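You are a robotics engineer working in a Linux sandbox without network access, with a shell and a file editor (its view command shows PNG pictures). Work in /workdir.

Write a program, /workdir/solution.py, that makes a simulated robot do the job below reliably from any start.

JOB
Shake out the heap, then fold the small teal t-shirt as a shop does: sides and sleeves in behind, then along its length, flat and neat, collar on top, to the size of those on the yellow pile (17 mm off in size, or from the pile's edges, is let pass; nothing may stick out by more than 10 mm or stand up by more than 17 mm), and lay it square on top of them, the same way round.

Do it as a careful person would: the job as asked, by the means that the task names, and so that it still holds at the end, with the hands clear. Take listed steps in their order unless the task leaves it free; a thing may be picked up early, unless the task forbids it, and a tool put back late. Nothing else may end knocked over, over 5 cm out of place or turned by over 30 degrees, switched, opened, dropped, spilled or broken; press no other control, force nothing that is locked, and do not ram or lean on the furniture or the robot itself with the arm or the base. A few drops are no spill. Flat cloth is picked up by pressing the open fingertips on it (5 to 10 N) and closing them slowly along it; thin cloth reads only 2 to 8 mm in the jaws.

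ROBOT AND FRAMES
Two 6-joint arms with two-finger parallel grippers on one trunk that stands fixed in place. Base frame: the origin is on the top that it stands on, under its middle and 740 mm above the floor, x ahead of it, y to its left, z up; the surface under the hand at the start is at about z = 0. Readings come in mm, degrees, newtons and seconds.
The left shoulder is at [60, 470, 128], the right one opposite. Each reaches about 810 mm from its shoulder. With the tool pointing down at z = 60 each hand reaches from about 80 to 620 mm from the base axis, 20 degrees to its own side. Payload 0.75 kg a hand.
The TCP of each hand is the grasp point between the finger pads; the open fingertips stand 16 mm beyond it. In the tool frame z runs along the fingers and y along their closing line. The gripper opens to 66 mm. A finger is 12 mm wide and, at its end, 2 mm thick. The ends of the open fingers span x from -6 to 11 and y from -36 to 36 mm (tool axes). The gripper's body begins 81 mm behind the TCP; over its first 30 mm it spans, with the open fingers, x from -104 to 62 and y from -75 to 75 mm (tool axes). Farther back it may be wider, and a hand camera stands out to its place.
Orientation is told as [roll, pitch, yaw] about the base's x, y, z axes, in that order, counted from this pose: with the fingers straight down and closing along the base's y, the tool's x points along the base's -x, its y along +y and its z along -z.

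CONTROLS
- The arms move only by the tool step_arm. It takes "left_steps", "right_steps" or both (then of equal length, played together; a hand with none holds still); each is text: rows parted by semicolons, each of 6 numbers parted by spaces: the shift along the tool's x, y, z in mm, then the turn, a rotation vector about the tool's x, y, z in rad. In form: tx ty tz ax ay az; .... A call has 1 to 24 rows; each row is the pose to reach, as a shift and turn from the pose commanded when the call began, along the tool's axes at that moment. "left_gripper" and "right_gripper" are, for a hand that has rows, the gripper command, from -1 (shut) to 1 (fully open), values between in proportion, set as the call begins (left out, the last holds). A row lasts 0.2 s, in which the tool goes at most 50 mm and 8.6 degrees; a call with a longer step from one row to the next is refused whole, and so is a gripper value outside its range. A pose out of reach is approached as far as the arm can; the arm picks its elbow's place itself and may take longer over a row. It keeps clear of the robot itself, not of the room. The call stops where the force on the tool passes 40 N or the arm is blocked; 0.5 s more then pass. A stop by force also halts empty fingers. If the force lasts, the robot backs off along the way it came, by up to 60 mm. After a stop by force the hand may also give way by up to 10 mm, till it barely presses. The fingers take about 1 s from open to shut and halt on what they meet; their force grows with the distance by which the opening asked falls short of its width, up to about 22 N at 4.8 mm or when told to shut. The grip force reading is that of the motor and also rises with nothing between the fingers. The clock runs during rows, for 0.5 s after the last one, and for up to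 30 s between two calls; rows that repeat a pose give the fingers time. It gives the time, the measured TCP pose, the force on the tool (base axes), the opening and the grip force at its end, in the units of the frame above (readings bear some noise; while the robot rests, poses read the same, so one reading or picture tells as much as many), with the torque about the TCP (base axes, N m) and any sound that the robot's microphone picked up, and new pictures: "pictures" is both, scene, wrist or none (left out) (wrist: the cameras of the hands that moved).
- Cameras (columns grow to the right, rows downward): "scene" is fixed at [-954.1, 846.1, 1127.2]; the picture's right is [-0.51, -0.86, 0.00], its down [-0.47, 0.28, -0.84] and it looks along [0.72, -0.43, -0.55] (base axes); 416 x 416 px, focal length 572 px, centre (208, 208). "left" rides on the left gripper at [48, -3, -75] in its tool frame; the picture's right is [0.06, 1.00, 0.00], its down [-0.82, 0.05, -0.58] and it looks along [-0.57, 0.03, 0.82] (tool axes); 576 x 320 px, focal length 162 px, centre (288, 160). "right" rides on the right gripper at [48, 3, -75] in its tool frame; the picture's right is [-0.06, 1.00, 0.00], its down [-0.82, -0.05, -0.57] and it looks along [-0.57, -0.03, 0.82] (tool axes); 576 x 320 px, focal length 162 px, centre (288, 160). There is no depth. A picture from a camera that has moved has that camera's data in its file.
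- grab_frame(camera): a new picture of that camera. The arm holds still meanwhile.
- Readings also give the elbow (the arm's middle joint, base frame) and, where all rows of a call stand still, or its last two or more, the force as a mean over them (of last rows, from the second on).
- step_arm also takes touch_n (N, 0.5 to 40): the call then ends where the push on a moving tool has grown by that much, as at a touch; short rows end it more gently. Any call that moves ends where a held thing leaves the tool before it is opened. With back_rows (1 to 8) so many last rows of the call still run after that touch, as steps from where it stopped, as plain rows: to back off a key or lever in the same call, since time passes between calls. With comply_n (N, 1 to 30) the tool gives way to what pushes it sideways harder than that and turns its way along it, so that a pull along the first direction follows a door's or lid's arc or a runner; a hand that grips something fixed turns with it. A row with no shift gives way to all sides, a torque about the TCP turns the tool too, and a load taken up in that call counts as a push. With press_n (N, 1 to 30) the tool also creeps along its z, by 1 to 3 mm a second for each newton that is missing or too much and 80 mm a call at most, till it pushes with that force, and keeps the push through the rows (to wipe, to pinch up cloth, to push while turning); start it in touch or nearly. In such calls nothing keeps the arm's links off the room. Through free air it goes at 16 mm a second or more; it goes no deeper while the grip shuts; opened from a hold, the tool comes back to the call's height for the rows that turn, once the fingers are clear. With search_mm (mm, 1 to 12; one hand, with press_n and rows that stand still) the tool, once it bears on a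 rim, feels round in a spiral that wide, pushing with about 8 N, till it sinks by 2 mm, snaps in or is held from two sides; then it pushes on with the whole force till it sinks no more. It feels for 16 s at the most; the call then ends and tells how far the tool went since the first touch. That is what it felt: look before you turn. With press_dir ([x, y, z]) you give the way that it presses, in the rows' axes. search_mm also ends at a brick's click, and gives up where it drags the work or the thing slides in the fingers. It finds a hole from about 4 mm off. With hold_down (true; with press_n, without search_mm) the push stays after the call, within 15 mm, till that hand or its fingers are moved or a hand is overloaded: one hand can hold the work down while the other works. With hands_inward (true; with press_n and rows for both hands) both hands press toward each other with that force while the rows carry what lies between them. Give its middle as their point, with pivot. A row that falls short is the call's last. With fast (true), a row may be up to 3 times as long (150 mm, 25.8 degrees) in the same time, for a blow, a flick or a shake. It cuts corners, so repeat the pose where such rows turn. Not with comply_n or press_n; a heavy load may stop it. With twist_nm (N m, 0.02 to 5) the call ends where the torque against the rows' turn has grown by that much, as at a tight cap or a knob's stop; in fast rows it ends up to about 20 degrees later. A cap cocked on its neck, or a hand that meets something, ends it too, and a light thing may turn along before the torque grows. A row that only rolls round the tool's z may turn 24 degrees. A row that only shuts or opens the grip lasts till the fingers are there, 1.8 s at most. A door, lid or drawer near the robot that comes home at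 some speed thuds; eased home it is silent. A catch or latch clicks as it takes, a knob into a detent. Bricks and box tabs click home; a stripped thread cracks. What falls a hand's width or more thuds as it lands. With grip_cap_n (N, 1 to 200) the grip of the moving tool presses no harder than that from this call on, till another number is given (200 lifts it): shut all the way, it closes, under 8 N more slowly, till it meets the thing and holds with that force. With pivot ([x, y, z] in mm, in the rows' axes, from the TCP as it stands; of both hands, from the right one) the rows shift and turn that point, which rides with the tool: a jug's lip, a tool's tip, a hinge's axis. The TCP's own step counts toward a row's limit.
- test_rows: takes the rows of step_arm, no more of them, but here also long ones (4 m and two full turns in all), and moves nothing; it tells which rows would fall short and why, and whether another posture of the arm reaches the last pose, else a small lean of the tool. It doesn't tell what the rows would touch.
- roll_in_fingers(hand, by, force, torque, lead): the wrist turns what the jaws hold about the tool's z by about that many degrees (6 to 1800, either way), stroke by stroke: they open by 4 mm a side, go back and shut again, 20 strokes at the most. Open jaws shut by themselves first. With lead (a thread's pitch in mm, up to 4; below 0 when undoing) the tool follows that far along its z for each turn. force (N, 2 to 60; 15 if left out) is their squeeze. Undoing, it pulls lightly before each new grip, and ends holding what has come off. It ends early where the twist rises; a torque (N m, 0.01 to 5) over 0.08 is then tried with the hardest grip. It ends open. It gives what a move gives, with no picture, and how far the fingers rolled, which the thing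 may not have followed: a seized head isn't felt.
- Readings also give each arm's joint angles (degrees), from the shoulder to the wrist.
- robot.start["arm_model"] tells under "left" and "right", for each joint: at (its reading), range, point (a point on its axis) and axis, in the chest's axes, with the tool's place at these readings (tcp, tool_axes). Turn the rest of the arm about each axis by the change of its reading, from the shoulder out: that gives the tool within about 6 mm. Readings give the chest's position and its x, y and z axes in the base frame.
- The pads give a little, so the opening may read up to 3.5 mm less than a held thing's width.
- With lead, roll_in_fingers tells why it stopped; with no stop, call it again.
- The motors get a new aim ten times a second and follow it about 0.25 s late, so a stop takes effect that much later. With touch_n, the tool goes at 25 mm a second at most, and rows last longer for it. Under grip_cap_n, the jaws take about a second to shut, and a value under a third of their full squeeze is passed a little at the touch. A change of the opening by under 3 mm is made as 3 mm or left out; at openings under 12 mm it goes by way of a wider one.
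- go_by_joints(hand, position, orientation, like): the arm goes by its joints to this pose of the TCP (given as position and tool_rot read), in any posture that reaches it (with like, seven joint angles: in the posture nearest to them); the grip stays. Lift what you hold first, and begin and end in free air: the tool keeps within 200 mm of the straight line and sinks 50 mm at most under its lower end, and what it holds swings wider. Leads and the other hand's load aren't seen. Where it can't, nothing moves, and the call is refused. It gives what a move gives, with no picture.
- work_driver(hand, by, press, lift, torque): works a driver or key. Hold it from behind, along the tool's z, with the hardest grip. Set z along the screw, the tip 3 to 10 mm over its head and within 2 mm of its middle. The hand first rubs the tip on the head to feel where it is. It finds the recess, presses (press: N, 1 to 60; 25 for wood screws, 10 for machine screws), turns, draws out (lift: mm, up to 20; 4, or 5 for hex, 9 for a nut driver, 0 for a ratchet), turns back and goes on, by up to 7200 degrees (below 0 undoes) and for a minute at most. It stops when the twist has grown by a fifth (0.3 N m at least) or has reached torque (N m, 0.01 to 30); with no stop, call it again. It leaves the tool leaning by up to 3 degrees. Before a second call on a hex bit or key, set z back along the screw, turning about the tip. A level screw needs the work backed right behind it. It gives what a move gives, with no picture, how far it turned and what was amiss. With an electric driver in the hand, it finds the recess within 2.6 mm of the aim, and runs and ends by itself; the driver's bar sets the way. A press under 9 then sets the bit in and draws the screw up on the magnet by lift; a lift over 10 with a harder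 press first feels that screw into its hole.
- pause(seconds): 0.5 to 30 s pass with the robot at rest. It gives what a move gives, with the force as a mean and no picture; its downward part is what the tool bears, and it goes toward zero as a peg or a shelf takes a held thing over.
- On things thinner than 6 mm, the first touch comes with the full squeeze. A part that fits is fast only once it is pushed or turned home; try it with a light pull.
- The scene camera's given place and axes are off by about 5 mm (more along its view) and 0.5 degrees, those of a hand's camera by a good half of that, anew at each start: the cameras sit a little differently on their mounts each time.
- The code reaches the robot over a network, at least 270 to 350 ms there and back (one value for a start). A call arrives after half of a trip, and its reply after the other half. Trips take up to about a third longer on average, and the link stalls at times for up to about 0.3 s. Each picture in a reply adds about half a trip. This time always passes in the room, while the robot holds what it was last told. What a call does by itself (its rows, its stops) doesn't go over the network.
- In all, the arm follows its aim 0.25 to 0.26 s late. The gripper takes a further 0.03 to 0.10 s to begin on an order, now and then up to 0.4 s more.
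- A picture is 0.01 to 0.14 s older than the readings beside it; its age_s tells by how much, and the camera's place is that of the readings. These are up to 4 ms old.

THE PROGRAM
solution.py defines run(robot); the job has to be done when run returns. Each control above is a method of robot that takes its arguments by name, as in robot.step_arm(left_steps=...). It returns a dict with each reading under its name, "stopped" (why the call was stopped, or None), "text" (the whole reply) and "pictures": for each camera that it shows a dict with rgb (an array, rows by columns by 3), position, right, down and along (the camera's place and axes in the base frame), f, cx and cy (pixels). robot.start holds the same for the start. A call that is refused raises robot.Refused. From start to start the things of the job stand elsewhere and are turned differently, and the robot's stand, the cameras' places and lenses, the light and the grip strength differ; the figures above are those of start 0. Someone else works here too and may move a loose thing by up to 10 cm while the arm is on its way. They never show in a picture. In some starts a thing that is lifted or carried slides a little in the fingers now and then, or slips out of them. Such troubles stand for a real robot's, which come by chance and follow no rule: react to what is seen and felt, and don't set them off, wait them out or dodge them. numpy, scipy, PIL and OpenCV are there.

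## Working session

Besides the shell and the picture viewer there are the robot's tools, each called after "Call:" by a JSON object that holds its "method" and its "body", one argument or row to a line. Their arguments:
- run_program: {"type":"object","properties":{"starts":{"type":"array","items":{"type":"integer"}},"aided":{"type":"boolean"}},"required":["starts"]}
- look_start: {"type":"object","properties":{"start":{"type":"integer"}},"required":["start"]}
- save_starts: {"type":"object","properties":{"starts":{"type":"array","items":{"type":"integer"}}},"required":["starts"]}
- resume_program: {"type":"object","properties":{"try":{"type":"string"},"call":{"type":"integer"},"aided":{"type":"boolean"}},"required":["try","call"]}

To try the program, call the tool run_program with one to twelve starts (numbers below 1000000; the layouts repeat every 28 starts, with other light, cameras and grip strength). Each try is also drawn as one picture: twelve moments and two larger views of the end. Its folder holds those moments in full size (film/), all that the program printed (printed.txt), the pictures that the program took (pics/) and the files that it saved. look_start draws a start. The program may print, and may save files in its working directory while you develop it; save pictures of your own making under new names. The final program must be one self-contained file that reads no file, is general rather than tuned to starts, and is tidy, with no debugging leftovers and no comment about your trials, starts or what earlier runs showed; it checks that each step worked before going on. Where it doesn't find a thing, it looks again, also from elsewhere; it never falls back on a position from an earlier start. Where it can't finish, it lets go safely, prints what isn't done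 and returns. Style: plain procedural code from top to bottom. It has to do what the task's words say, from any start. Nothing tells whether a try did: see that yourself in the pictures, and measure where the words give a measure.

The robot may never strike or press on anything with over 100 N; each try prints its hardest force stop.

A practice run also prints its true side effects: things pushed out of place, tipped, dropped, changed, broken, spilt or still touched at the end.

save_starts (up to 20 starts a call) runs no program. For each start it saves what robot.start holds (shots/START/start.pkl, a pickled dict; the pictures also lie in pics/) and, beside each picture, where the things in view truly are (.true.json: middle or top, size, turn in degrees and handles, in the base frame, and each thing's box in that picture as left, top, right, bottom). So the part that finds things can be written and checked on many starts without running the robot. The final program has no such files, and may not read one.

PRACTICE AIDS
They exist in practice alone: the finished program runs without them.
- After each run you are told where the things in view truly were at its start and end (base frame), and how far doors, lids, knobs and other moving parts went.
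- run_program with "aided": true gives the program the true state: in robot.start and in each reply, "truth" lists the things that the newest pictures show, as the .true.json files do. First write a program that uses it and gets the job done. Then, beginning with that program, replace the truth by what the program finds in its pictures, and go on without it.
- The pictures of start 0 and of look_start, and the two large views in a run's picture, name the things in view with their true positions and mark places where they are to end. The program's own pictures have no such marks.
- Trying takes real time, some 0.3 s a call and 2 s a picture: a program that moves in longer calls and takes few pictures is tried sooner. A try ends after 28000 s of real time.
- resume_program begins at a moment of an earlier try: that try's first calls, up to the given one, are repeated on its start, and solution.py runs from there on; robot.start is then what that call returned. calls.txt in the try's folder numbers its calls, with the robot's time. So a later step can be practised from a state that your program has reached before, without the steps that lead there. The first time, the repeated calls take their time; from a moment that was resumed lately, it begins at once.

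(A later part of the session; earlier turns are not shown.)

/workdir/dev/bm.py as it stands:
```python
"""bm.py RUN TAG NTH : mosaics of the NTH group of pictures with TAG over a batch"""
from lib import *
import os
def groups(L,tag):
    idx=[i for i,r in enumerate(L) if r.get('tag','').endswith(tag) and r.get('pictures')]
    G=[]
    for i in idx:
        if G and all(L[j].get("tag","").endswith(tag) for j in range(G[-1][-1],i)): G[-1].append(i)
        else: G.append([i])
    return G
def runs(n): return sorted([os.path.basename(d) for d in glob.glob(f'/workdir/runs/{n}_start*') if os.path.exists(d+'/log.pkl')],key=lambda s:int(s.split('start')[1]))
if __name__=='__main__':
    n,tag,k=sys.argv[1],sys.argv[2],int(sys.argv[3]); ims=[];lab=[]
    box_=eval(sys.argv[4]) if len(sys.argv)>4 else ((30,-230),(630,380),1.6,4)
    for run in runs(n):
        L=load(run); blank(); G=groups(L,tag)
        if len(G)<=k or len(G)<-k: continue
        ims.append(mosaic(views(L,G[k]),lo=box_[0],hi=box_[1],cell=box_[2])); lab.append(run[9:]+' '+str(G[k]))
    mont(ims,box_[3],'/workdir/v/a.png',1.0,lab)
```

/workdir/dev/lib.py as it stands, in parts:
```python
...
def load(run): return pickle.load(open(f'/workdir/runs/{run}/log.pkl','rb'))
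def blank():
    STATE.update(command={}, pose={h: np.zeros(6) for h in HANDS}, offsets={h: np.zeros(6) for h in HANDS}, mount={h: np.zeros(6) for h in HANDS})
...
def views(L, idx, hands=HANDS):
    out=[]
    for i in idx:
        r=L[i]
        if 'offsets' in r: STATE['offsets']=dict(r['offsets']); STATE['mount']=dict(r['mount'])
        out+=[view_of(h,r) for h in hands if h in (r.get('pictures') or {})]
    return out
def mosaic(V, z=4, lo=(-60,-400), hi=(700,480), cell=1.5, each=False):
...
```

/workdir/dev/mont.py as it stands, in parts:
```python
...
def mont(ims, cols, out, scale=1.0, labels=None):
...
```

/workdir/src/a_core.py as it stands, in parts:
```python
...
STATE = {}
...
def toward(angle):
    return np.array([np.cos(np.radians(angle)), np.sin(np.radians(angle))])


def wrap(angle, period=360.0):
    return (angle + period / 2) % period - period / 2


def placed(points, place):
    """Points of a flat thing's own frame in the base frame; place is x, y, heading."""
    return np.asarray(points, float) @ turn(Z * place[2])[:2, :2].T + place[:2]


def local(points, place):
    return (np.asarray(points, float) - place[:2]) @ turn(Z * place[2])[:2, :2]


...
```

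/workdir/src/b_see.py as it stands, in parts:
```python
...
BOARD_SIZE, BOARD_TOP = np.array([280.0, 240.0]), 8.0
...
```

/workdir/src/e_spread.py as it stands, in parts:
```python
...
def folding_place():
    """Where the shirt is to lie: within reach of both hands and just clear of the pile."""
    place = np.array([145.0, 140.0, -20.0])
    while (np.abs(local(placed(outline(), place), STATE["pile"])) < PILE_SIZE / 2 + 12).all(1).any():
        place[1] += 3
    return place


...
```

```bash
cd /workdir; cat src/e_spread.py src/f_fold.py src/z_dev.py; echo ------; cat dev/x9.py; echo -----; cat dev/r1.py; echo ----; cat dev/dryA.py
```

```text
# ---------------------------------------------------------------- shaking out

TRAIL_FROM, TRAIL_TO = np.array([425.0, -10.0, 500.0]), np.array([170.0, 260.0, 170.0])
TRAIL_WAY = unit((TRAIL_FROM - TRAIL_TO)[:2])


def pinch_end(hand, shirt, directions):
    """Pinch the first of the cloth's ends that the hand can get at."""
    ends = (end_of(shirt, direction) for direction in directions)
    pinch(({hand: {"point": tip - 28 * outward, "inward": -outward}} for tip, outward in ends), width=48, slack=40)


def hang_and_trail():
    """Shake the shirt from the left hand and trail it on the table, so that its lowest end lies apart.

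    Returns the cloth's footprint and how far that end is from the hand along the cloth.
    """
    carry({"left": shifted("left", STATE["pose"]["left"], Z * 150)})
    shake({"left": [easy_pose("left", [380, 80, z], period=360.0) for z in (550, 470)]})
    carry({"left": easy_pose("left", TRAIL_FROM, period=360.0)}, rest=2)
    carry({"left": [easy_pose("left", point, period=360.0) for point in np.linspace(TRAIL_FROM, TRAIL_TO, 4)[1:]]}, step=35)
    views = look_from({"right": easy_pose("right", [260, -40, 260], Y)}, grip=1)
    views += look_from({"right": easy_pose("right", [420, -10, 260], Y)})
    shirt = from_above(views)["footprint"]
    if area(shirt) < 3000:
        raise Setback("the trailing shirt was not seen")
    held = where("left")
    return shirt, np.linalg.norm(end_of(shirt, TRAIL_WAY)[0] - held[:2]) + 0.55 * held[2]


def open_out(shirt):
    """Find two far ends of the crumpled shirt, shake it between them and lay it down."""
    points = TABLE[shirt]
    directions = sorted((toward(angle) for angle in range(0, 360, 20)),
                        key=lambda d: points.mean(0) @ d - (points @ d).max())
    pinch_end("left", shirt, directions)
    lengths = [0.0]
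    while True:
        shirt, length = hang_and_trail()
        say("length", length)
        lengths.append(length)
        if length > 470 or min(lengths[-2:]) > 435 or len(lengths) > 5:
            break
        carry({"left": shifted("left", STATE["pose"]["left"], [-20, 20, -125])})
        let_go({"left": np.zeros(2)})
        pinch_end("left", shirt, [TRAIL_WAY])
    pinch_end("right", shirt, [TRAIL_WAY])
    width = min(length - 65, 400)
    shake(pair([(300, 80, 470, 0), (300, 80, 390, 0)], width))
    carry(pair([(210, 80, 370, 0)], width), rest=2)
    carry(pair([(330, 80, 260, 0), (450, 80, 140, 0), (560, 80, 30, 0)], width), step=35)
    let_go(dict.fromkeys(HANDS, np.zeros(2)))


def folding_place():
    """Where the shirt is to lie: within reach of both hands and just clear of the pile."""
    place = np.array([145.0, 140.0, -20.0])
    while (np.abs(local(placed(outline(), place), STATE["pile"])) < PILE_SIZE / 2 + 12).all(1).any():
        place[1] += 3
    return place


def shows_print(sight, place):
    """Whether the print is seen on the shirt's chest."""
    return area(sight["print"] & (drawn(placed(box(220, 200) + [140, 0], place), TABLE) > 0)) > 300


def edge_grips(shirt, place, facing, spots, outward, slack):
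    """Pairs of grips for hands that face some way, at those spots and their mirror images where the edge lies about right."""
    depth, left = depth_in(shirt), np.sign(toward(facing) @ toward(place[2]))
    options = []
    for spot in spots:
        points = np.array([grip_on(shirt, place, spot * [1, side], outward, 22)["point"] for side in (left, -left)])
        grips = pair_grips(points, -toward(place[2] + outward))
        astray = np.abs(local(points - 22 * grips["left"]["inward"], place)[:, 0] - spot[0]).max()
        if abs(wrap(facing)) < 105 and astray < slack and depth(points).min() > 13 and pinch_poses(grips):
            options.append(grips)
    return options


def shoulder_hold(shirt, place):
    return edge_grips(shirt, place, place[2], top_edge(np.array([175, 160, 145, 130, 110])), 180, 36)


def hem_hold(shirt, place, facing):
    return edge_grips(shirt, place, facing, np.array([[SHIRT_LENGTH, y] for y in (135, 120, 105)]), 0, 25)


def lay_by_shoulders(options, place):
    """Shake the shirt by its shoulders and lay it at the folding place, the collar toward the robot."""
    pinch(options)
    middle, width, facing = held_at()
    goal, held = folding_place(), local(middle, place)[0]
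    hang = SHIRT_LENGTH - held + 18
    carry(pair([(*(middle + 0.3 * ([330, 80] - middle)), 130, facing), (330, 90, 330, (facing + goal[2]) / 2),
                (350, 90, hang + 110, goal[2])], width))
    shake(pair([(350, 90, hang + 110, goal[2]), (350, 90, hang + 50, goal[2])], width))
    way = [(*placed([held - 7 + x, 0], goal), z, goal[2]) for x, z in
           ((hang + 15, hang + 40), (hang + 15, hang + 5), (0.6 * hang, 0.62 * hang), (0.25 * hang, 0.3 * hang), (25, 35), (0, 14))]
    carry(pair(way[:1], width), rest=4)
    carry(pair(way[1:], width), step=35)
    let_go(dict.fromkeys(HANDS, -10 * toward(goal[2])))


def change_hands(width):
    """Put the hem down pointing to the right, and take each corner with the other hand."""
    carry(pair([(300, 130, 440, -45), (300, 130, 300, -80), (300, 130, 170, -80), (300, 70, 90, -80), (300, 10, 22, -80)], width))
    middle, _, facing = held_at()
    let_go(dict.fromkeys(HANDS, 8 * toward(facing)))
    go(pair([(300, 60, 200, -60), (300, 60, 260, 0)], 340))
    shirt = survey((220, 400))["shirt"]
    go(pair([(300, 30, 200, 60)], 340))
    pinch(hem_hold(shirt, np.r_[middle - (SHIRT_LENGTH - 20) * toward(facing), facing], facing + 180), width=44)
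    carry(pair([(300, 60, 200, 90), (300, 80, 400, 45)], held_at()[1]))


def lay_by_hem(options, swap):
    """Shake the shirt by its hem and lay it out, the collar toward the robot. A swap of the hands turns it over."""
    pinch(options)
    middle, width, facing = held_at()
    carry(pair([(*(middle + [300, 80]) / 2, 200, facing), (300, 80, 400, facing / 2)], width))
    if swap:
        carry(pair([(300, 100, 480, 0)], width))
        change_hands(width)
        width = held_at()[1]
    shake(pair([(300, 80, 510, 0), (300, 80, 450, 0)], width))
    goal = np.array([155.0, folding_place()[1], -12.0])
    way = [(*placed([x, 0], goal), z, goal[2]) for x, z in ((-30, 460), (-30, 430), (120, 290), (280, 140), (385, 42), (420, 20))]
    carry(pair(way[:1], width), rest=4)
    carry(pair(way[1:], width), step=35)
    let_go(dict.fromkeys(HANDS, 14 * toward(goal[2])))


def lies_ready(sight, place):
    """The shirt's exact place if it lies flat and face down where it can be folded, else None.

    The sleeves and the hem's corners end up inside, so they may be less exact.
    """
    points = outline()
    place, errors = fitted_outline(depth_in(sight["shirt"]), points, place)
    allowed = np.where(np.abs(points[:, 1]) < HALF_WIDTH - 15, 16, 32)
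    allowed[np.linalg.norm(np.abs(points) - HALF_SHIRT[-2], axis=1) < 55] = 40
    astray = place - folding_place()
    say("ready?", place, "astray", astray, "err", (errors - allowed).max(), "at", points[np.argmax(errors - allowed)], "print", area(sight["print"]))
    if (errors > allowed).any() or shows_print(sight, place):
        return None
    return place if np.linalg.norm(astray[:2]) < 40 and abs(wrap(astray[2])) < 8 else None


def find_shirt(shirt):
    """The shirt's place as told by its collar and by its hem, each None unless it lies free."""
    collar, hem = find_shoulders(shirt), find_hem(shirt)
    if collar is None and hem is not None and np.abs(rim(shirt, hem, 0, -1, [-50, 50])).max() < 30:
        collar = hem
    return collar, hem


def lay_better(sight, collar, hem):
    """Take the best hold that the shirt offers and lay it anew. Tells whether it offered one."""
    face_up = any(shows_print(sight, place) for place in (collar, hem) if place is not None)
    by_shoulders = [] if collar is None else shoulder_hold(sight["shirt"], collar)
    by_hem, turning = ([] if hem is None else hem_hold(sight["shirt"], hem, hem[2] + way) for way in (0, 180))
    if face_up and (turning or by_hem):
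        lay_by_hem(turning or by_hem, not turning)
    elif by_shoulders:
        lay_by_shoulders(by_shoulders, collar)
    elif by_hem or turning:
        lay_by_hem(by_hem or turning, False)
    return bool(by_shoulders or by_hem or turning)


def spread():
    """Work on the shirt until it lies ready to be folded. Returns its mask and its place."""
    lays = 0
    for _ in range(20):
        sight = survey()
        collar, hem = find_shirt(sight["shirt"])
        place = None if collar is None else lies_ready(sight, collar)
        if place is not None:
            return sight["shirt"], place
        try:
            if lays < 6 and lay_better(sight, collar, hem):
                lays += 1
            else:
                lays = 0
                open_out(sight["footprint"])
        except Setback as setback:
            say("SETBACK", setback)
            lays += 2
            put_down()
    raise Unfinished("the shirt would not lie flat")

# ---------------------------------------------------------------- folding

FOLDED_SIZE = np.array([226.0, 186.0])


def arc(start, end, height):
    """Points of the flattened half circle on which an edge of the cloth is turned over."""
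    angles = np.linspace(0, np.pi, 7)[1:, None]
    flat = start + (end - start) * (1 - np.cos(angles)) / 2
    return np.c_[flat, V["z0"] + (height - V["z0"]) * angles / np.pi + V["arc"] * np.linalg.norm(end - start) * np.sin(angles)]


def mirrored(point, line):
    return placed(local(point, line) * [1, -1], line)


def turning(grip, line, height):
    """A grip with the line that it is to be mirrored at, and the spin of the fingers that this takes."""
    spin = wrap(2 * (line[2] - heading(grip["inward"])) + 180)
    return grip | {"line": line, "end": mirrored(grip["point"], line), "spin": spin, "height": height}


def beside(place, y):
    return np.r_[placed([0, y], place), place[2]]


def sleeve_grips(shirt, place, crease):
    side = np.sign(crease)
    spots = [(top_edge(side * y), 155) for y in (215, 200, 185)]
    if V["cuff"]:
        spots = [([x, side * y], 62) for x, y in ((143, 220), (125, 230))] + spots
    return [turning(grip_on(shirt, place, spot, side * outward, 22), beside(place, crease - V["ks"] * side), 16) for spot, outward in spots]


def hem_grips(shirt, place, crease):
    side = np.sign(crease)
    end = rim(shirt, place, 0, 1, side * np.arange(80, 105, 5)).mean()
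    widths = side * rim(shirt, place, 1, side, end - np.arange(20, 70, 5))
    inset = 20 + 5 * np.argmax(widths > widths.max() - 10)
    return [turning(grip_on(shirt, place, [end - x, crease], side * 90, 18), beside(place, crease - V["kh"] * side), 12) for x in (inset, inset + 15)]


def turn_over(options):
    """Pinch an edge of the cloth and turn it over. The fingers end pointing back along it and comb it flat."""
    grips = pinch(options, slack=10)
    stay(grips, pictures="wrist")
    routes, ways = {}, {}
    for hand, grip in grips.items():
        route, ways[hand] = [where(hand)], toward(heading(grip["inward"]) + grip["spin"])
        axes, trailing = frame(hand, route[0])[1], unit(np.r_[-np.tan(np.radians(V["tilt"])) * ways[hand], -1])
        for k, tip in enumerate(arc(route[0][:2], mirrored(grip["held"], grip["line"]), grip["height"]), 1):
            spun = turn(Z * grip["spin"] * k / 6) @ axes
            route.append(easy_pose(hand, tip, spun[:, 1], unit(axes[:, 2] * (6 - k) + trailing * k), route[-1][5], 360.0))
        routes[hand] = route[1:]
    carry(routes, step=25, rest=1)
    settle({hand: route[-1] for hand, route in routes.items()})
    stay(grips, pictures="wrist")
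    stay(grips, grip=jaws(20), rest=1, pictures="wrist")
    go({hand: [shifted(hand, STATE["pose"][hand], np.r_[V["comb"] * way, rise]) for rise in (4, 130)] for hand, way in ways.items()}, step=20)


def crease_of(shirt, place, side):
    """The line of a long edge."""
    stations = np.arange(50, 420, 10.0)
    values = rim(shirt, place, 1, side, stations)
    slope, offset, _ = fitted_line(stations, values)
    say("crease", values[::4].astype(int))
    return np.r_[placed([0, offset], place), place[2] + np.degrees(slope)]


def middle_line(shirt, place):
    """The shirt's place with its axis from the middle of the collar to the middle of the lower body."""
    collar = fitted_outline(depth_in(shirt), top_edge(np.arange(-110, 111, 4.0)), place)[0][:2]
    stations = np.arange(300, 385, 5.0)
    waist = placed([stations.mean(), np.mean([rim(shirt, place, 1, side, stations) for side in (1, -1)])], place)
    return np.r_[collar, heading(waist - collar)]


def fold_right(shirt, place):
    crease = -FOLDED_SIZE[1] / 2
    turn_over({"left": sleeve, "right": hem} for sleeve in sleeve_grips(shirt, place, crease) for hem in hem_grips(shirt, place, crease))
    shirt = survey((190, 450))["shirt"]
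    crease_of(shirt, place, -1)
    return shirt


def fold_left(shirt, place):
    for grips in (sleeve_grips, hem_grips):
        turn_over({"left": grip} for grip in grips(shirt, place, FOLDED_SIZE[1] / 2))
        shirt = survey((190, 450))["shirt"]
        crease_of(shirt, place, 1)
    return shirt


def end_grips(mask, place, width, outward, depth):
    """Grips for both hands near the corners of one end of a strip."""
    points = [grip_on(mask, place, [0, side * (width / 2 - 18)], outward, depth)["point"] for side in (1, -1)]
    return pair_grips(points, -toward(place[2] + outward))


def fold_length(strip, place):
    """Bring the hem to the shoulders. Returns the packet's mask."""
    place, size = fitted_box(strip, place)
    say("strip", place, size)
    end = np.mean([grip["point"] for grip in end_grips(strip, place, size[1], 180, 20).values()], axis=0)
    pinch([end_grips(strip, place, size[1], 0, 18)])
    middle, width, _ = held_at()
    routes = pair([(*point, place[2]) for point in arc(middle, end, 24)], width)
    carry(routes, step=30, rest=1)
    settle({hand: route[-1] for hand, route in routes.items()})
    let_go(dict.fromkeys(HANDS, -8 * toward(place[2])))
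    return survey((140, 290), 14)["shirt"]


def stack(packet, place):
    """Lift the packet by its collar end and lay it on the pile, which turns its front up."""
    go({"left": PARK["left"]})
    pile, pile_size = fitted_box(look_at_pile(PILE_TOP - 8)["pile"], STATE["pile"])
    STATE["pile"] = pile
    place, size = fitted_box(packet, place)
    say("pile", pile, pile_size, "packet", place, size)
    pinch([end_grips(packet, place, size[1], 180, 30)], width=46, scoop=20, thickness=10)
    stay(HANDS, pictures="wrist")
    middle, width, _ = held_at()
    held = local(middle, place)
    hang = size[0] / 2 - held[0]
    lift = [(*placed(held + [hang * x, 0], place), z, place[2]) for x, z in ((0.1, 70), (0.5, 190), (0.9, 300))]
    carry(pair(lift, width), step=30, pictures="both")
    start = -size[0] / 2 - 5
    way = [(*placed([x, held[1]], pile), PILE_TOP + z, pile[2]) for x, z in
           ((start, hang + 40), (start, hang + 20), (start + 0.55 * hang, 0.55 * hang + 20), (-held[0] - 25, 55), (-held[0] + 10, 22))]
    routes = pair([(260, -40, 310, pile[2] / 2), (*placed([0, 50], pile), 305, pile[2])] + way, width)
    carry({hand: route[:3] for hand, route in routes.items()}, step=30, rest=4, pictures="scene")
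    carry({hand: route[3:] for hand, route in routes.items()}, step=20, rest=1)
    settle({hand: route[-1] for hand, route in routes.items()})
    stay(HANDS, pictures="both")
    let_go(dict.fromkeys(HANDS, 10 * toward(pile[2])))
    go({"left": PARK["left"]})
    say("laid", *fitted_box(look_at_pile(PILE_TOP + 18)["shirt"], pile))

# ================================================================ DEV ONLY
import pickle, time, os, traceback
LOG = []
T0 = time.time()

def say(*a):
    with open("trace.txt", "a") as f:
        print(*[np.round(x, 1).tolist() if isinstance(x, (np.ndarray, float, np.floating)) else x for x in a], file=f)

def teal_truth(r=None):
    for e in ([r] if r else LOG[::-1]):
        for t in e.get("truth") or []:
            if "teal" in t["name"]:
                return t

class Spy:
    def __init__(self, robot):
        self.robot, self.start, self.Refused = robot, robot.start, robot.Refused
        LOG.append(dict(robot.start))
    def __getattr__(self, name):
        def call(**kw):
            r = getattr(self.robot, name)(**kw)
            import inspect
            tag = ">".join(f.function for f in inspect.stack()[1:8][::-1] if f.function not in ("move", "stay", "run", "<module>", "main", "go", "carry", "_run_code", "look_from"))
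            LOG.append(dict(r, call=name, args=kw, tag=tag, offsets=dict(STATE["offsets"]), mount=dict(STATE["mount"])))
            txt = []
            if "left_position" in r:
                old, STATE["reply"] = STATE["reply"], r
                for h in HANDS:
                    if h + "_steps" in kw:
                        txt.append(f"{h[0]}:{np.round(where(h)).astype(int).tolist()} F{np.round(r[h+'_contact_force']).astype(int).tolist()} o{r[h+'_opening']} g{r[h+'_gripper_force']:.0f}")
                STATE["reply"] = old
            if "pile" in STATE and "left_position" in r:
                old, STATE["reply"] = STATE["reply"], r
                B = [balls(h, where(h)) for h in HANDS]
                STATE["reply"] = old
                if min(gap(*B), room_gap(B[0]), room_gap(B[1])) < 10: txt.append(f"!!gaps {gap(*B):.0f} {room_gap(B[0]):.0f} {room_gap(B[1]):.0f}")
            say(f"[{len(LOG)-1}] {tag} t={r.get('t', 0):.1f} real={time.time()-T0:.0f}", *txt, "STOP " + r["stopped"] if r.get("stopped") else "",
                *[f"{k}: {r[k]}" for k in r if "out of reach" in k or "sound" in k])
            t = teal_truth(r) if r.get("pictures") else None
            if t:
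                say("      T", [[int(v) for v in c] for c in t["own_corners"]], "neck", t["neck"], "top", t["top_z"], "open", t["lies_open"])
            if r.get("t", 0) > STATE.get("cap", 9999) and r.get("pictures"):
                raise KeyError("cap")
            return r
        return call

main = run
def run(robot):
    try:
        main(Spy(robot))
    except KeyError as e:
        say("CAP" if "cap" in str(e) else traceback.format_exc())
    except Exception:
        say(traceback.format_exc())
        print("EXC", traceback.format_exc()[-300:])
    pickle.dump(LOG, open("log.pkl", "wb"))

def restore(robot, run, call):
    """Take over calibration and bookkeeping in a resumed try."""
    begin(robot)
    old = pickle.load(open(f"/workdir/runs/{run}/log.pkl", "rb"))
    STATE["offsets"], STATE["mount"] = old[-1]["offsets"], old[-1]["mount"]
    for line in open(f"/workdir/runs/{run}/trace.txt"):
        if line.startswith("pile [") and "basket" in line:
            STATE["pile"], STATE["basket"] = (np.array(eval(part)) for part in line[5:].split(" basket "))
    for hand in HANDS:
        resync(hand)
        tcp, axes = STATE["command"][hand]
        STATE["command"][hand] = tcp + 5 * Z, axes
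------
def run(robot):
    begin(robot)
    STATE["cap"] = 340
    learn_the_room()
    say("pile", STATE["pile"], "basket", STATE["basket"])
    shirt, place = spread()
    say("READY", place)
    stack(fold_length(fold_sides(shirt, place), place), place)
-----
def run(robot):
    global V
    n = int(os.getcwd().split("/")[-1][:3])
    V = dict(z0=14, arc=0.4, cuff=1, ks=6, kh=6, tilt=30, comb=25)
    V.update({22: {}, 23: dict(cuff=0, tilt=0)}[n])
    restore(robot, "020_start123", 66)
    sight = survey((190, 450))
    collar, hem = find_shirt(sight["shirt"])
    place = middle_line(sight["shirt"], fitted_outline(depth_in(sight["shirt"]), outline(), collar)[0])
    say("READY", place)
    shirt = fold_right(sight["shirt"], place)
    if n == 22:
        fold_left(shirt, place)
    else:
        for x in (45, 120):
            p = placed([x, -75], place)
            pose = easy_pose("left", np.r_[p, 70], toward(place[2]))
            go({"left": pose}, grip=jaws(30))
            move({"left": shifted("left", pose, -62 * Z)}, step=15)
            stay(["left"], press_n=10, rest=5)
            go({"left": shifted("left", pose, 30 * Z)})
        crease_of(survey((190, 450))["shirt"], place, -1)
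----
import os
PILE=np.array(eval(os.environ.get("PILE","[185,-220,0]")),float)
def learn_the_room():
    STATE["cap"] = 9999
    STATE["pile"] = PILE.copy(); STATE["basket"]=np.array([380,410.,0])
    go({"left": easy_pose("left", [330, 230, 320], Y), "right": PARK["right"]})
    AX=folding_place(); SH=np.vstack([HALF_SHIRT,HALF_SHIRT[::-1]*[1,-1]])
    SEQ[:]=[box(190,130)+[125,140], placed(box(300,80),np.array([320,100,-46])), placed(box(300,80),np.array([320,100,-46])),
     placed(np.minimum(SH,[320,999]),np.array(eval(os.environ.get("P1","[400,230,-42]")))), placed(np.maximum(SH,[120,-999]),np.array([680,80,180])),
     placed(box(200,316),np.array([300,90,-80])), placed(SH,np.array([130,AX[1]+10,-11])), placed(SH,AX),
     placed(np.clip(SH,[0,-94],[999,999]),AX),placed(np.clip(SH,[0,-94],[999,999]),AX),
     placed(np.clip(SH,[0,-94],[999,94]),AX), placed(np.clip(SH,[0,-94],[222,94]),AX), placed(box(229,189),PILE), placed(box(229,189),PILE)]
SEQ=[]
def print_faces_robot(m): return True
def from_above(views,height=0):
    m=drawn(SEQ.pop(0), TABLE)>0
    return {"shirt":m,"footprint":m,"pile":m,"print":m&False}
```

```bash
cd /workdir/dev; cat sv.py; cat fv.py; cat tr.sh; ./tr.sh ../runs/022_start123 2>/dev/null | head -80 || true
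```

```text
"""sv.py RUN [cell] [a,b]: all surveys of a run in the shirt's frame, with crease lines"""
from bm import *
ims=[];lab=[]
cell=float(sys.argv[2]) if len(sys.argv)>2 else 1.3
for run in sum([runs(n) for n in sys.argv[1].split(',')],[]):
    L=load(run); blank()
    R=[l for l in open(f'../runs/{run}/trace.txt') if l.startswith('READY')]
    if not R: continue
    place=np.array(eval(R[-1][6:]))
    for G in groups(L,'survey'):
        tag=L[G[0]]['tag']
        if 'spread' in tag or G[0]<3: continue
        V=views(L,G); z=12 if 'length' in tag else 5
        P=grid((-30,-200),(470,265),cell); X3=raised(placed(P,place),z); acc=0; W=0
        for v in V:
            px=project(v,X3); im=np.stack([sample(v['rgb'][...,k],px) for k in(2,1,0)],-1)
            d=X3-v['eye']; dist=np.linalg.norm(d,axis=-1)
            w=(sample(~grown(v['dark'],9),px)>.99)*((-d[...,2]/dist)**2/dist*300)**8
            acc=acc+im*w[...,None]; W=W+w
        im=np.ascontiguousarray(np.clip(acc/(W[...,None]+1e-20)*1.5,0,255).astype(np.uint8)[::-1,::-1])
        q=lambda x,y:(int((265-y)/cell),int((470-x)/cell))
        for y in (-93,93):
            for x in range(0,440,25): cv2.circle(im,q(x,y),1,(0,0,255),-1)
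        T=[t for i in G for t in L[i].get('truth') or [] if 'teal' in t['name']]
        ims.append(im); lab.append(run[:3]+' '+run[9:]+' @'+str(G[0])+(' top%d'%T[-1]['top_z'] if T else ''))
a,b=eval(sys.argv[3]) if len(sys.argv)>3 else (0,30)
mont(ims[a:b],int(sys.argv[4]) if len(sys.argv)>4 else 4,'/workdir/v/a.png',1.0,lab[a:b]); print(len(ims))
"""fv.py RUNDIR call:cam ... finger close-ups"""
from bm import *
L=load(sys.argv[1]); ims=[];lab=[]
for s in sys.argv[2:]:
    c,h=s.split(':'); h={'l':'left','r':'right'}[h]
    im=np.clip(bgr(L[int(c)]['pictures'][h])*1.5,0,255).astype(np.uint8)
    ims.append(cv2.resize(im[40:220,188:388],None,fx=1.3,fy=1.3,interpolation=cv2.INTER_CUBIC)); lab.append(s)
mont(ims,6,'/workdir/v/a.png',1.0,lab)
grep -v "^      T" /workdir/runs/$1/trace.txt | sed 's/real=[0-9]* //; s/_run_module_as_main>\?//; s/, /,/g' | cut -c1-${3:-170} | sed -n "${2:-1,200}p"
[1] survey t=188.2 l:[453,219,286,9,0,-32] F[2,-1,-2] o65.8 g0 r:[454,-37,286,35,0,41] F[6,6,3] o66.0 g0 
[2] survey t=191.0 l:[190,220,290,0,1,-62] F[3,-5,3] o65.8 g0 r:[188,-42,293,6,-1,73] F[-2,-5,-4] o66.0 g0 
shoulders [150.9,137.4,-18.5] 1.600000023841858
shoulders [153.5,141.8,-20.2] 2.4000000953674316
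shoulders [153.8,144.4,-21.2] 2.700000047683716
hem [542.0,-12.0,344.0] 1.0 5.2 2.9
READY [150.5,135.9,-22.0]
[3] fold_right>turn_over>pinch t=195.1 l:[202,-107,120,16,0,-82] F[-2,11,-2] o37.7 g0 r:[479,-154,123,5,3,59] F[-8,-6,-2] o38.0 g0 
[4] fold_right>turn_over>pinch>nip t=197.0 l:[205,-124,24,14,0,-82] F[-2,12,0] o37.7 g0 r:[478,-162,31,6,3,59] F[2,1,3] o38.0 g0 
[5] fold_right>turn_over>pinch>nip t=198.4 l:[204,-124,7,8,0,-82] F[-4,15,2] o37.7 g0 r:[475,-164,4,6,3,59] F[1,0,3] o38.0 g0 !!gaps 110 1 42 
[6] fold_right>turn_over>pinch>nip t=199.8 l:[205,-125,7,9,0,-82] F[2,-9,10] o37.7 g0 r:[475,-164,4,5,3,59] F[-13,-10,13] o39.0 g3 !!gaps 111 1 42 
[7] fold_right>turn_over>pinch>nip t=201.3 l:[203,-120,7,9,0,-82] F[4,-14,8] o37.7 g0 r:[479,-159,4,5,3,60] F[-9,-8,5] o38.5 g2 !!gaps 116 1 42 
[8] fold_right>turn_over>pinch>nip t=203.3 l:[200,-101,4,9,0,-82] F[3,-11,8] o2.6 g29 r:[488,-136,3,6,3,59] F[-8,-6,8] o2.1 g30 
[9] fold_right>turn_over t=204.3 l:[200,-101,4,9,0,-82] F[3,-11,7] o2.6 g30 r:[488,-136,3,6,3,59] F[-7,-5,8] o2.1 g30 
[10] fold_right>turn_over t=209.2 l:[295,113,20,5,-29,-7] F[2,-1,3] o2.3 g29 r:[520,-52,11,15,-12,62] F[-8,-10,3] o2.1 g30 
[11] fold_right>turn_over>settle t=210.4 l:[292,113,17,5,-29,-7] F[0,0,2] o2.3 g30 r:[520,-52,11,15,-12,62] F[-8,-10,3] o2.1 g30 
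[12] fold_right>turn_over t=211.4 l:[291,113,16,5,-29,-7] F[-1,0,1] o2.3 g30 r:[521,-52,11,15,-12,62] F[-8,-9,3] o2.1 g29 
[13] fold_right>turn_over t=213.3 l:[291,113,16,5,-29,-7] F[0,1,2] o20.3 g0 r:[520,-50,10,15,-12,62] F[-6,-7,2] o20.0 g0 
[14] fold_right>turn_over t=216.3 l:[306,130,134,1,-30,-4] F[-1,0,-4] o20.3 g0 r:[529,-29,117,27,-13,59] F[0,0,-4] o20.3 g0 
[15] fold_right>survey t=219.4 l:[191,222,293,0,1,-62] F[0,1,-3] o66.0 g0 r:[189,-40,285,5,-1,73] F[-1,-2,-5] o65.8 g0 
[16] fold_right>survey t=222.2 l:[449,223,300,9,0,-32] F[-8,6,-7] o66.0 g0 r:[448,-45,290,36,0,42] F[-6,-8,-4] o65.8 g0 
crease [-77,-85,-81,-78,-82,-82,-79,-80,-82,-74]
[17] fold_left>turn_over>pinch t=225.5 l:[360,276,130,-10,-2,22] F[4,-4,1] o38.0 g0 r:[332,-297,272,0,0,0] F[6,3,4] o37.7 g0 
[18] fold_left>turn_over>pinch>nip t=227.4 l:[371,285,36,-9,-2,22] F[1,-1,3] o38.0 g0 
[19] fold_left>turn_over>pinch>nip t=228.8 l:[369,286,5,-9,-2,22] F[2,0,2] o38.0 g0 !!gaps 493 -5 313 
[20] fold_left>turn_over>pinch>nip t=230.3 l:[367,285,4,-9,-2,22] F[4,0,14] o38.0 g0 !!gaps 493 -6 313 
[21] fold_left>turn_over>pinch>nip t=231.7 l:[367,285,4,-9,-2,22] F[8,2,8] o38.7 g2 !!gaps 493 -6 313 
[22] fold_left>turn_over>pinch>nip t=233.1 l:[361,282,4,-9,-1,23] F[10,1,7] o39.0 g3 !!gaps 488 -6 312 
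[23] fold_left>turn_over>pinch>nip t=235.2 l:[340,263,3,-9,-2,22] F[6,-2,9] o2.3 g30 
[24] fold_left>turn_over t=236.2 l:[340,263,3,-9,-2,22] F[6,-1,9] o2.3 g30 
[25] fold_left>turn_over t=240.9 l:[268,59,13,-28,11,-61] F[-5,12,0] o2.1 g30 
[26] fold_left>turn_over t=242.0 l:[268,59,13,-28,11,-61] F[-2,6,1] o2.1 g30 
[27] fold_left>turn_over t=243.6 l:[268,59,13,-28,11,-61] F[-3,9,0] o20.0 g0 
[28] fold_left>turn_over t=246.4 l:[269,35,128,-12,10,-58] F[0,0,-4] o20.0 g0 
[29] fold_left>survey t=249.1 l:[191,221,295,1,1,-62] F[2,-5,3] o65.5 g0 r:[186,-44,293,6,0,73] F[-2,-10,-6] o65.8 g0 
[30] fold_left>survey t=251.9 l:[450,224,299,10,0,-32] F[-8,6,-7] o65.5 g0 r:[448,-44,290,36,0,42] F[-6,-7,-5] o65.8 g0 
crease [89,92,93,95,100,103,108,127,158,102]
[31] fold_left>turn_over>pinch t=254.9 l:[559,129,127,19,-4,-13] F[-10,6,-2] o38.5 g0 r:[334,-300,271,1,0,-1] F[6,4,3] o37.7 g0 
[32] fold_left>turn_over>pinch>nip t=256.7 l:[565,137,30,10,-4,-12] F[-7,4,1] o38.5 g0 
[33] fold_left>turn_over>pinch>nip t=258.1 l:[569,135,9,11,-4,-13] F[3,-3,3] o38.5 g0 
[34] fold_left>turn_over>pinch>nip t=259.6 l:[569,133,6,11,-4,-13] F[-6,4,10] o38.5 g0 
[35] fold_left>turn_over>pinch>nip t=261.6 l:[567,120,6,11,-4,-12] F[-9,8,7] o1.3 g30 
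[36] fold_left>turn_over t=262.7 l:[567,120,6,11,-4,-12] F[-9,7,6] o1.3 g30 
[37] fold_left>turn_over t=265.9 l:[527,24,11,25,28,-22] F[-4,4,4] o1.3 g30 
[38] fold_left>turn_over t=267.0 l:[527,24,11,25,28,-22] F[-4,4,6] o1.3 g30 
[39] fold_left>turn_over t=269.4 l:[529,26,13,25,28,-22] F[-1,2,2] o20.0 g0 
[40] fold_left>turn_over t=272.2 l:[515,4,113,34,29,-19] F[2,-1,-4] o20.3 g0 
[41] fold_left>survey t=274.9 l:[450,219,282,8,0,-32] F[-1,0,-4] o65.5 g0 r:[448,-44,294,36,0,41] F[-5,-5,-2] o65.8 g0 
[42] fold_left>survey t=277.8 l:[192,222,289,1,1,-62] F[2,-3,3] o65.5 g0 r:[190,-40,291,6,0,73] F[-2,-10,-7] o65.8 g0 
crease [92,93,95,95,95,95,95,101,84,76]
```

```bash
cd /workdir/dev; python sv.py 022 1.2 0,1,2,3 2 2>&1 | tail -3; ls ../v
```

```text
    a,b=eval(sys.argv[3]) if len(sys.argv)>3 else (0,30)
    ^^^
ValueError: too many values to unpack (expected 2)
a.png
a13.png
b.png
c.png
```

```bash
cd /workdir/dev; python sv.py 022 1.2 0,4 4 2>&1 | tail -3; cp ../v/a.png ../v/b.png; python fv.py 022_start123 9:l 12:l 13:l 9:r 12:r 13:r 24:l 26:l 27:l 36:l 38:l 39:l
```

```text
3
```

View /workdir/v/b.png

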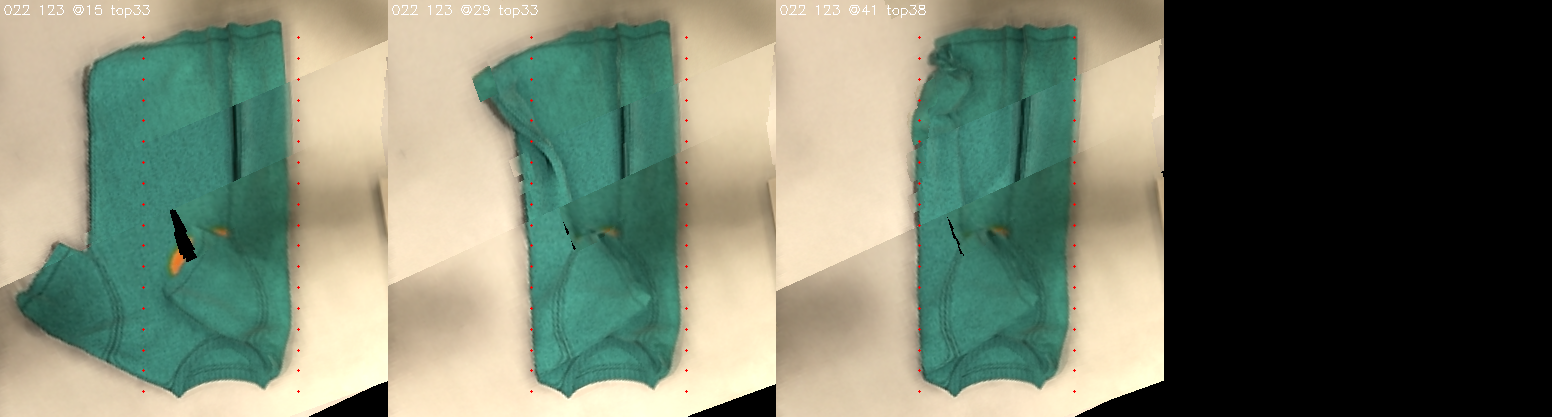

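View /workdir/v/a.png

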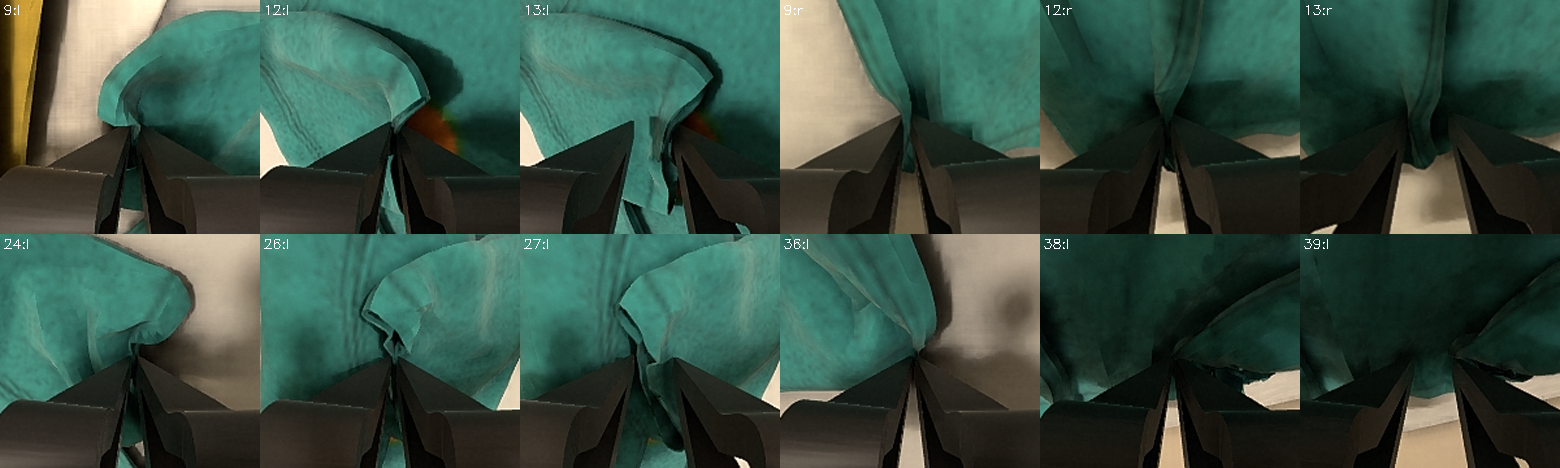

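```bash
cd /workdir; ls shots | head -40 | tr '\n' ' '; cat dev/dryall.sh; cat dev/bm.py | head -60; python - <<'E'
import json,glob
print(open(sorted(glob.glob('shots/0/pics/*scene.true.json'))[0]).read()[:2500])
E
```

```text
0 1 10 11 12 13 14 15 16 17 18 19 2 20 21 22 23 24 25 26 27 28 29 3 4 5 6 7 8 9 cd /workdir
python -c "
import numpy as np
for p in np.load('dev/piles.npy').round().astype(int).tolist(): print(str(p).replace(' ',''))" | OMP_NUM_THREADS=1 xargs -P 8 -I{} sh -c 'PILE={} python dev/fake.py 015_start1 0 > "/tmp/dry/o_{}.txt" 2>&1'
for f in /tmp/dry/o_*.txt; do echo "$(basename "$f") $(grep READY "$f") $(grep -A1 -h '!!' "$f" | grep -v '^--' | cut -c1-110 | sed 's/array//;s/  */ /g' | tr '\n' ' ' | cut -c1-${1:-330}) $(grep -h 'Error\|Unfinished\|Setback' "$f" | tail -1)"; done
"""bm.py RUN TAG NTH : mosaics of the NTH group of pictures with TAG over a batch"""
from lib import *
import os
def groups(L,tag):
    idx=[i for i,r in enumerate(L) if r.get('tag','').endswith(tag) and r.get('pictures')]
    G=[]
    for i in idx:
        if G and all(L[j].get("tag","").endswith(tag) for j in range(G[-1][-1],i)): G[-1].append(i)
        else: G.append([i])
    return G
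def runs(n): return sorted([os.path.basename(d) for d in glob.glob(f'/workdir/runs/{n}_start*') if os.path.exists(d+'/log.pkl')],key=lambda s:int(s.split('start')[1]))
if __name__=='__main__':
    n,tag,k=sys.argv[1],sys.argv[2],int(sys.argv[3]); ims=[];lab=[]
    box_=eval(sys.argv[4]) if len(sys.argv)>4 else ((30,-230),(630,380),1.6,4)
    for run in runs(n):
        L=load(run); blank(); G=groups(L,tag)
        if len(G)<=k or len(G)<-k: continue
        ims.append(mosaic(views(L,G[k]),lo=box_[0],hi=box_[1],cell=box_[2])); lab.append(run[9:]+' '+str(G[k]))
    mont(ims,box_[3],'/workdir/v/a.png',1.0,lab)
{"time_s": 0.0, "things": [{"name": "small teal t-shirt", "centre": [190.0, 198.0, 37.0], "corners": [[98.0, 127.0, 14.0], [295.0, 186.0, 9.0], [292.0, 262.0, 10.0], [110.0, 229.0, 9.0]], "top_z": 123.0, "own_corners": [[197.0, 131.0, 1.0], [188.0, 189.0, 2.0], [297.0, 232.0, 1.0], [116.0, 143.0, 1.0]], "lies_open": 0.18, "neck": [213.0, 241.0, 7.0], "box": [169, 241, 241, 295]}, {"name": "washing basket", "centre": [416.0, 529.0, 45.0], "size": [300.0, 146.0, 90.0], "yaw": -178.0, "tilt": 0, "foot_top_z": [0.0, 90.0], "box": [31, 218, 113, 306]}, {"name": "folded yellow t-shirt", "centre": [185.0, -220.0, 39.0], "size": [189.0, 229.0, 21.0], "yaw": -89.0, "tilt": 0, "foot_top_z": [29.0, 50.0], "box": [278, 205, 357, 251]}, {"name": "folded yellow t-shirt", "centre": [183.0, -217.0, 18.0], "size": [189.0, 229.0, 21.0], "yaw": -92.0, "tilt": 0, "foot_top_z": [6.0, 30.0], "box": [278, 223, 356, 258]}, {"name": "right ironing board", "centre": [182.0, -217.0, 4.0], "size": [240.0, 280.0, 8.0], "yaw": -91.0, "tilt": 0, "foot_top_z": [0.0, 8.0], "box": [261, 204, 372, 271]}]}
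```

```bash
cd /workdir; cat src/[a-y]_*.py > /tmp/m.py; cat >> /tmp/m.py <<'E'
import json,glob
for s in range(28):
    T=json.load(open(sorted(glob.glob(f'shots/{s}/pics/*scene.true.json'))[0]))['things']
    b=[t for t in T if 'board' in t['name']]; k=[t for t in T if 'basket' in t['name']]; y=[t for t in T if 'yellow' in t['name']]
    if not b or not k: print(s,'-'); continue
    b=b[0];k=k[0];y=y[0]
    STATE['pile']=np.r_[y['centre'][:2],y['yaw']+90]; B=np.r_[b['centre'][:2],b['yaw']+90]; K=np.r_[k['centre'][:2],wrap(k['yaw'],180)]
    p=folding_place()
    f=placed(np.array([143,-220])+20*toward(-62),p); g=placed(np.array([143,220])+20*toward(62),p)
    d=(np.abs(local(f,B))-BOARD_SIZE/2).max()
    print(s,STATE['pile'],'y0',p[1],'finger-board',round(d),'basket',K,'left finger-basket',round(-local(g,K)[1]-73), 'tip', round(-local(placed([102,243],p),K)[1]-73), np.round(local(g,K)[0]))
E
python /tmp/m.py
```

```text
0 [ 185. -220.    1.] y0 152.0 finger-board -26 basket [416. 529.   2.] left finger-basket 131 tip 107 -54.0
1 [  99. -222.    7.] y0 158.0 finger-board -19 basket [345. 474.  -3.] left finger-basket 70 tip 50 32.0
2 [  96. -226.  -17.] y0 140.0 finger-board -1 basket [337. 509.   6.] left finger-basket 127 tip 100 12.0
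3 [ 199. -222.   -4.] y0 152.0 finger-board -24 basket [337. 538.  -3.] left finger-basket 140 tip 120 44.0
4 [ 180. -235.   -5.] y0 140.0 finger-board -22 basket [327. 503.   7.] left finger-basket 123 tip 95 19.0
5 [ 169. -223.   -9.] y0 152.0 finger-board -19 basket [344. 456.   0.] left finger-basket 60 tip 38 25.0
6 [ 173. -224.  -19.] y0 158.0 finger-board -12 basket [405. 506.  15.] left finger-basket 89 tip 55 -80.0
7 [ 151. -231.    6.] y0 143.0 finger-board -30 basket [349. 539.  -1.] left finger-basket 151 tip 130 24.0
8 [ 151. -251.  -19.] y0 140.0 finger-board 4 basket [325. 495.  -1.] left finger-basket 110 tip 89 48.0
9 -
10 [ 130. -244.   -5.] y0 140.0 finger-board -7 basket [363. 459.  14.] left finger-basket 72 tip 39 -29.0
11 [ 152. -234.  -13.] y0 140.0 finger-board -14 basket [340. 458. -22.] left finger-basket 52 tip 48 82.0
12 [ 189. -228.  -16.] y0 155.0 finger-board -14 basket [328. 516. -10.] left finger-basket 107 tip 93 74.0
13 [ 184. -202.   -3.] y0 170.0 finger-board -25 basket [380. 491.   1.] left finger-basket 77 tip 54 -13.0
14 [ 161. -192.   -1.] y0 179.0 finger-board -26 basket [360. 511.  -7.] left finger-basket 85 tip 69 29.0
15 -
16 [ 115. -235.    5.] y0 140.0 finger-board -28 basket [331. 469.  10.] left finger-basket 89 tip 59 10.0
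17 [ 138. -254.   -8.] y0 140.0 finger-board 5 basket [362. 511.  -9.] left finger-basket 123 tip 108 39.0
18 [ 174. -232.  -14.] y0 146.0 finger-board -16 basket [416. 521. -14.] left finger-basket 136 tip 125 4.0
19 [ 201. -246.  -11.] y0 140.0 finger-board -14 basket [403. 508. -17.] left finger-basket 125 tip 117 25.0
20 [ 195. -176.    1.] y0 194.0 finger-board -28 basket [362. 499.   9.] left finger-basket 60 tip 31 -14.0
21 [ 138. -239.   -8.] y0 140.0 finger-board -10 basket [325. 437. -11.] left finger-basket 42 tip 29 68.0
22 [ 158. -223.  -14.] y0 152.0 finger-board -15 basket [398. 514.  -5.] left finger-basket 120 tip 101 -12.0
23 [ 152. -230.  -21.] y0 146.0 finger-board -10 basket [385. 542.  -6.] left finger-basket 152 tip 135 8.0
24 -
25 [ 178. -225.    4.] y0 146.0 finger-board -29 basket [390. 495.  18.] left finger-basket 90 tip 55 -74.0
26 [ 167. -223.    8.] y0 149.0 finger-board -31 basket [351. 492.  -4.] left finger-basket 97 tip 78 30.0
27 [ 151. -212.    9.] y0 164.0 finger-board -30 basket [355. 542.   1.] left finger-basket 134 tip 111 11.0
```

```bash
cd /workdir/dev; cat > /tmp/a.py <<'E'
import sys; sys.path.insert(0,'/workdir/dev')
from bm import *
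ims=[];lab=[]
for run in runs('018')+runs('019')+runs('020'):
    L=load(run); blank()
    G=groups(L,'survey')
    for g in G:
        if 'shoulders' in L[g[0]-1].get('tag','') or 'upright' in L[g[0]-1].get('tag',''):
            ims.append(mosaic(views(L,g),lo=(60,-200),hi=(660,420),cell=2.4)); lab.append(run[:3]+' '+run[9:]+' '+str(g[0]))
print(len(ims)); mont(ims[:18],6,'/workdir/v/a.png',1.0,lab[:18])
E
python /tmp/a.py
```

```text
9
```

View /workdir/v/a.png

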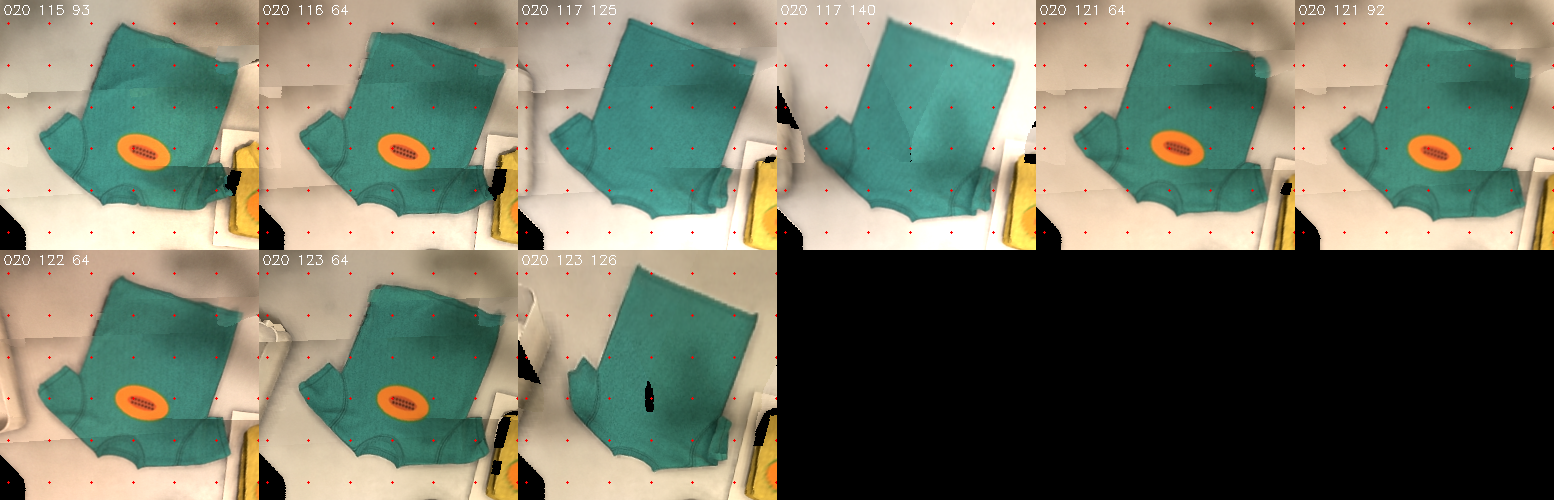

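```bash
cd /workdir; for s in 115 116 117 121 122 123; do echo == $s; grep -A1 "shoulders t=\|shoulders>" runs/020_start$s/trace.txt | grep -v '^--' | grep -B1 "^      T" | grep -v '^--' | sed 's/real=[0-9]* //; s/, /,/g; s/F\[[^]]*\]//g' | cut -c1-150 | head -4; done; grep -A30 "^\[5[0-9]\].*shoulders t=" runs/020_start123/trace.txt | sed 's/real=[0-9]* //; s/, /,/g; s/F\[[^]]*\]//g' | cut -c1-170 | head -20
```

```text
== 115
== 116
== 117
== 121
== 122
== 123
[57] spread>lay_better>lay_by_shoulders t=159.7 l:[411,250,474,44,0,74]  o2.1 g31 r:[289,-64,475,49,-1,-7]  o2.1 g30 
[58] spread>lay_better>lay_by_shoulders>shake t=160.8 l:[411,250,474,44,0,74]  o2.1 g30 r:[289,-65,475,49,-1,-7]  o2.1 g30 
[59] spread>lay_better>lay_by_shoulders>shake t=164.5 l:[413,251,470,44,0,74]  o2.1 g30 r:[290,-68,480,50,-1,-7]  o2.1 g30 
[60] spread>lay_better>lay_by_shoulders t=167.4 l:[635,142,402,71,0,63]  o2.1 g30 r:[519,-182,411,47,0,-28]  o2.1 g30 
[61] spread>lay_better>lay_by_shoulders t=172.6 l:[275,277,6,-1,0,68]  o2.1 g30 r:[156,-50,15,0,-1,7]  o1.8 g30 
[62] spread>lay_better>lay_by_shoulders>let_go t=175.3 l:[276,277,6,0,0,68]  o24.2 g0 r:[156,-51,12,0,-1,7]  o23.9 g0 
[63] spread>lay_better>lay_by_shoulders>let_go t=177.0 l:[262,284,132,-1,0,68]  o24.2 g0 r:[147,-48,127,-2,-1,8]  o23.9 g0 
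[64] spread>survey t=181.3 l:[148,220,291,-1,1,-70]  o65.8 g0 r:[148,-39,295,2,-1,78]  o66.0 g0 
      T [[493,-158,14],[553,128,1],[320,322,12],[159,-122,17]] neck [161.0,132.0,4.0] top 25.0 open 0.9
[65] spread>survey t=183.8 l:[317,217,292,0,1,-45]  o65.8 g0 r:[321,-41,294,17,0,57]  o66.0 g0 
      T [[493,-158,14],[553,128,1],[320,322,12],[159,-122,17]] neck [161.0,132.0,4.0] top 25.0 open 0.9
[66] spread>survey t=186.2 l:[488,218,293,17,1,-29]  o65.8 g0 r:[490,-37,296,41,-1,36]  o66.0 g0 
      T [[493,-158,14],[553,128,1],[320,322,12],[159,-122,17]] neck [161.0,132.0,4.0] top 25.0 open 0.9
shoulders [151.1,138.2,-18.6] 1.600000023841858
shoulders [152.6,139.7,-19.4] 2.200000047683716
shoulders [152.7,140.5,-20.6] 2.4000000953674316
ready? [143.9,134.9,-21.1] astray [-1.1,-5.1,-1.1] err 3.1 at [437.0,97.2] print 7800.0
hem [542.0,-12.0,344.0] 1.0 5.1 5.3
[67] spread>lay_better>lay_by_hem>pinch t=192.9 l:[574,120,121,27,-32,47]  o35.9 g0 r:[504,-138,129,5,4,-36]  o35.9 g0 
[68] spread>lay_better>lay_by_hem>pinch t=194.8 l:[574,121,23,19,-33,52]  o35.9 g0 r:[506,-137,33,-1,4,-37]  o35.9 g0 
```

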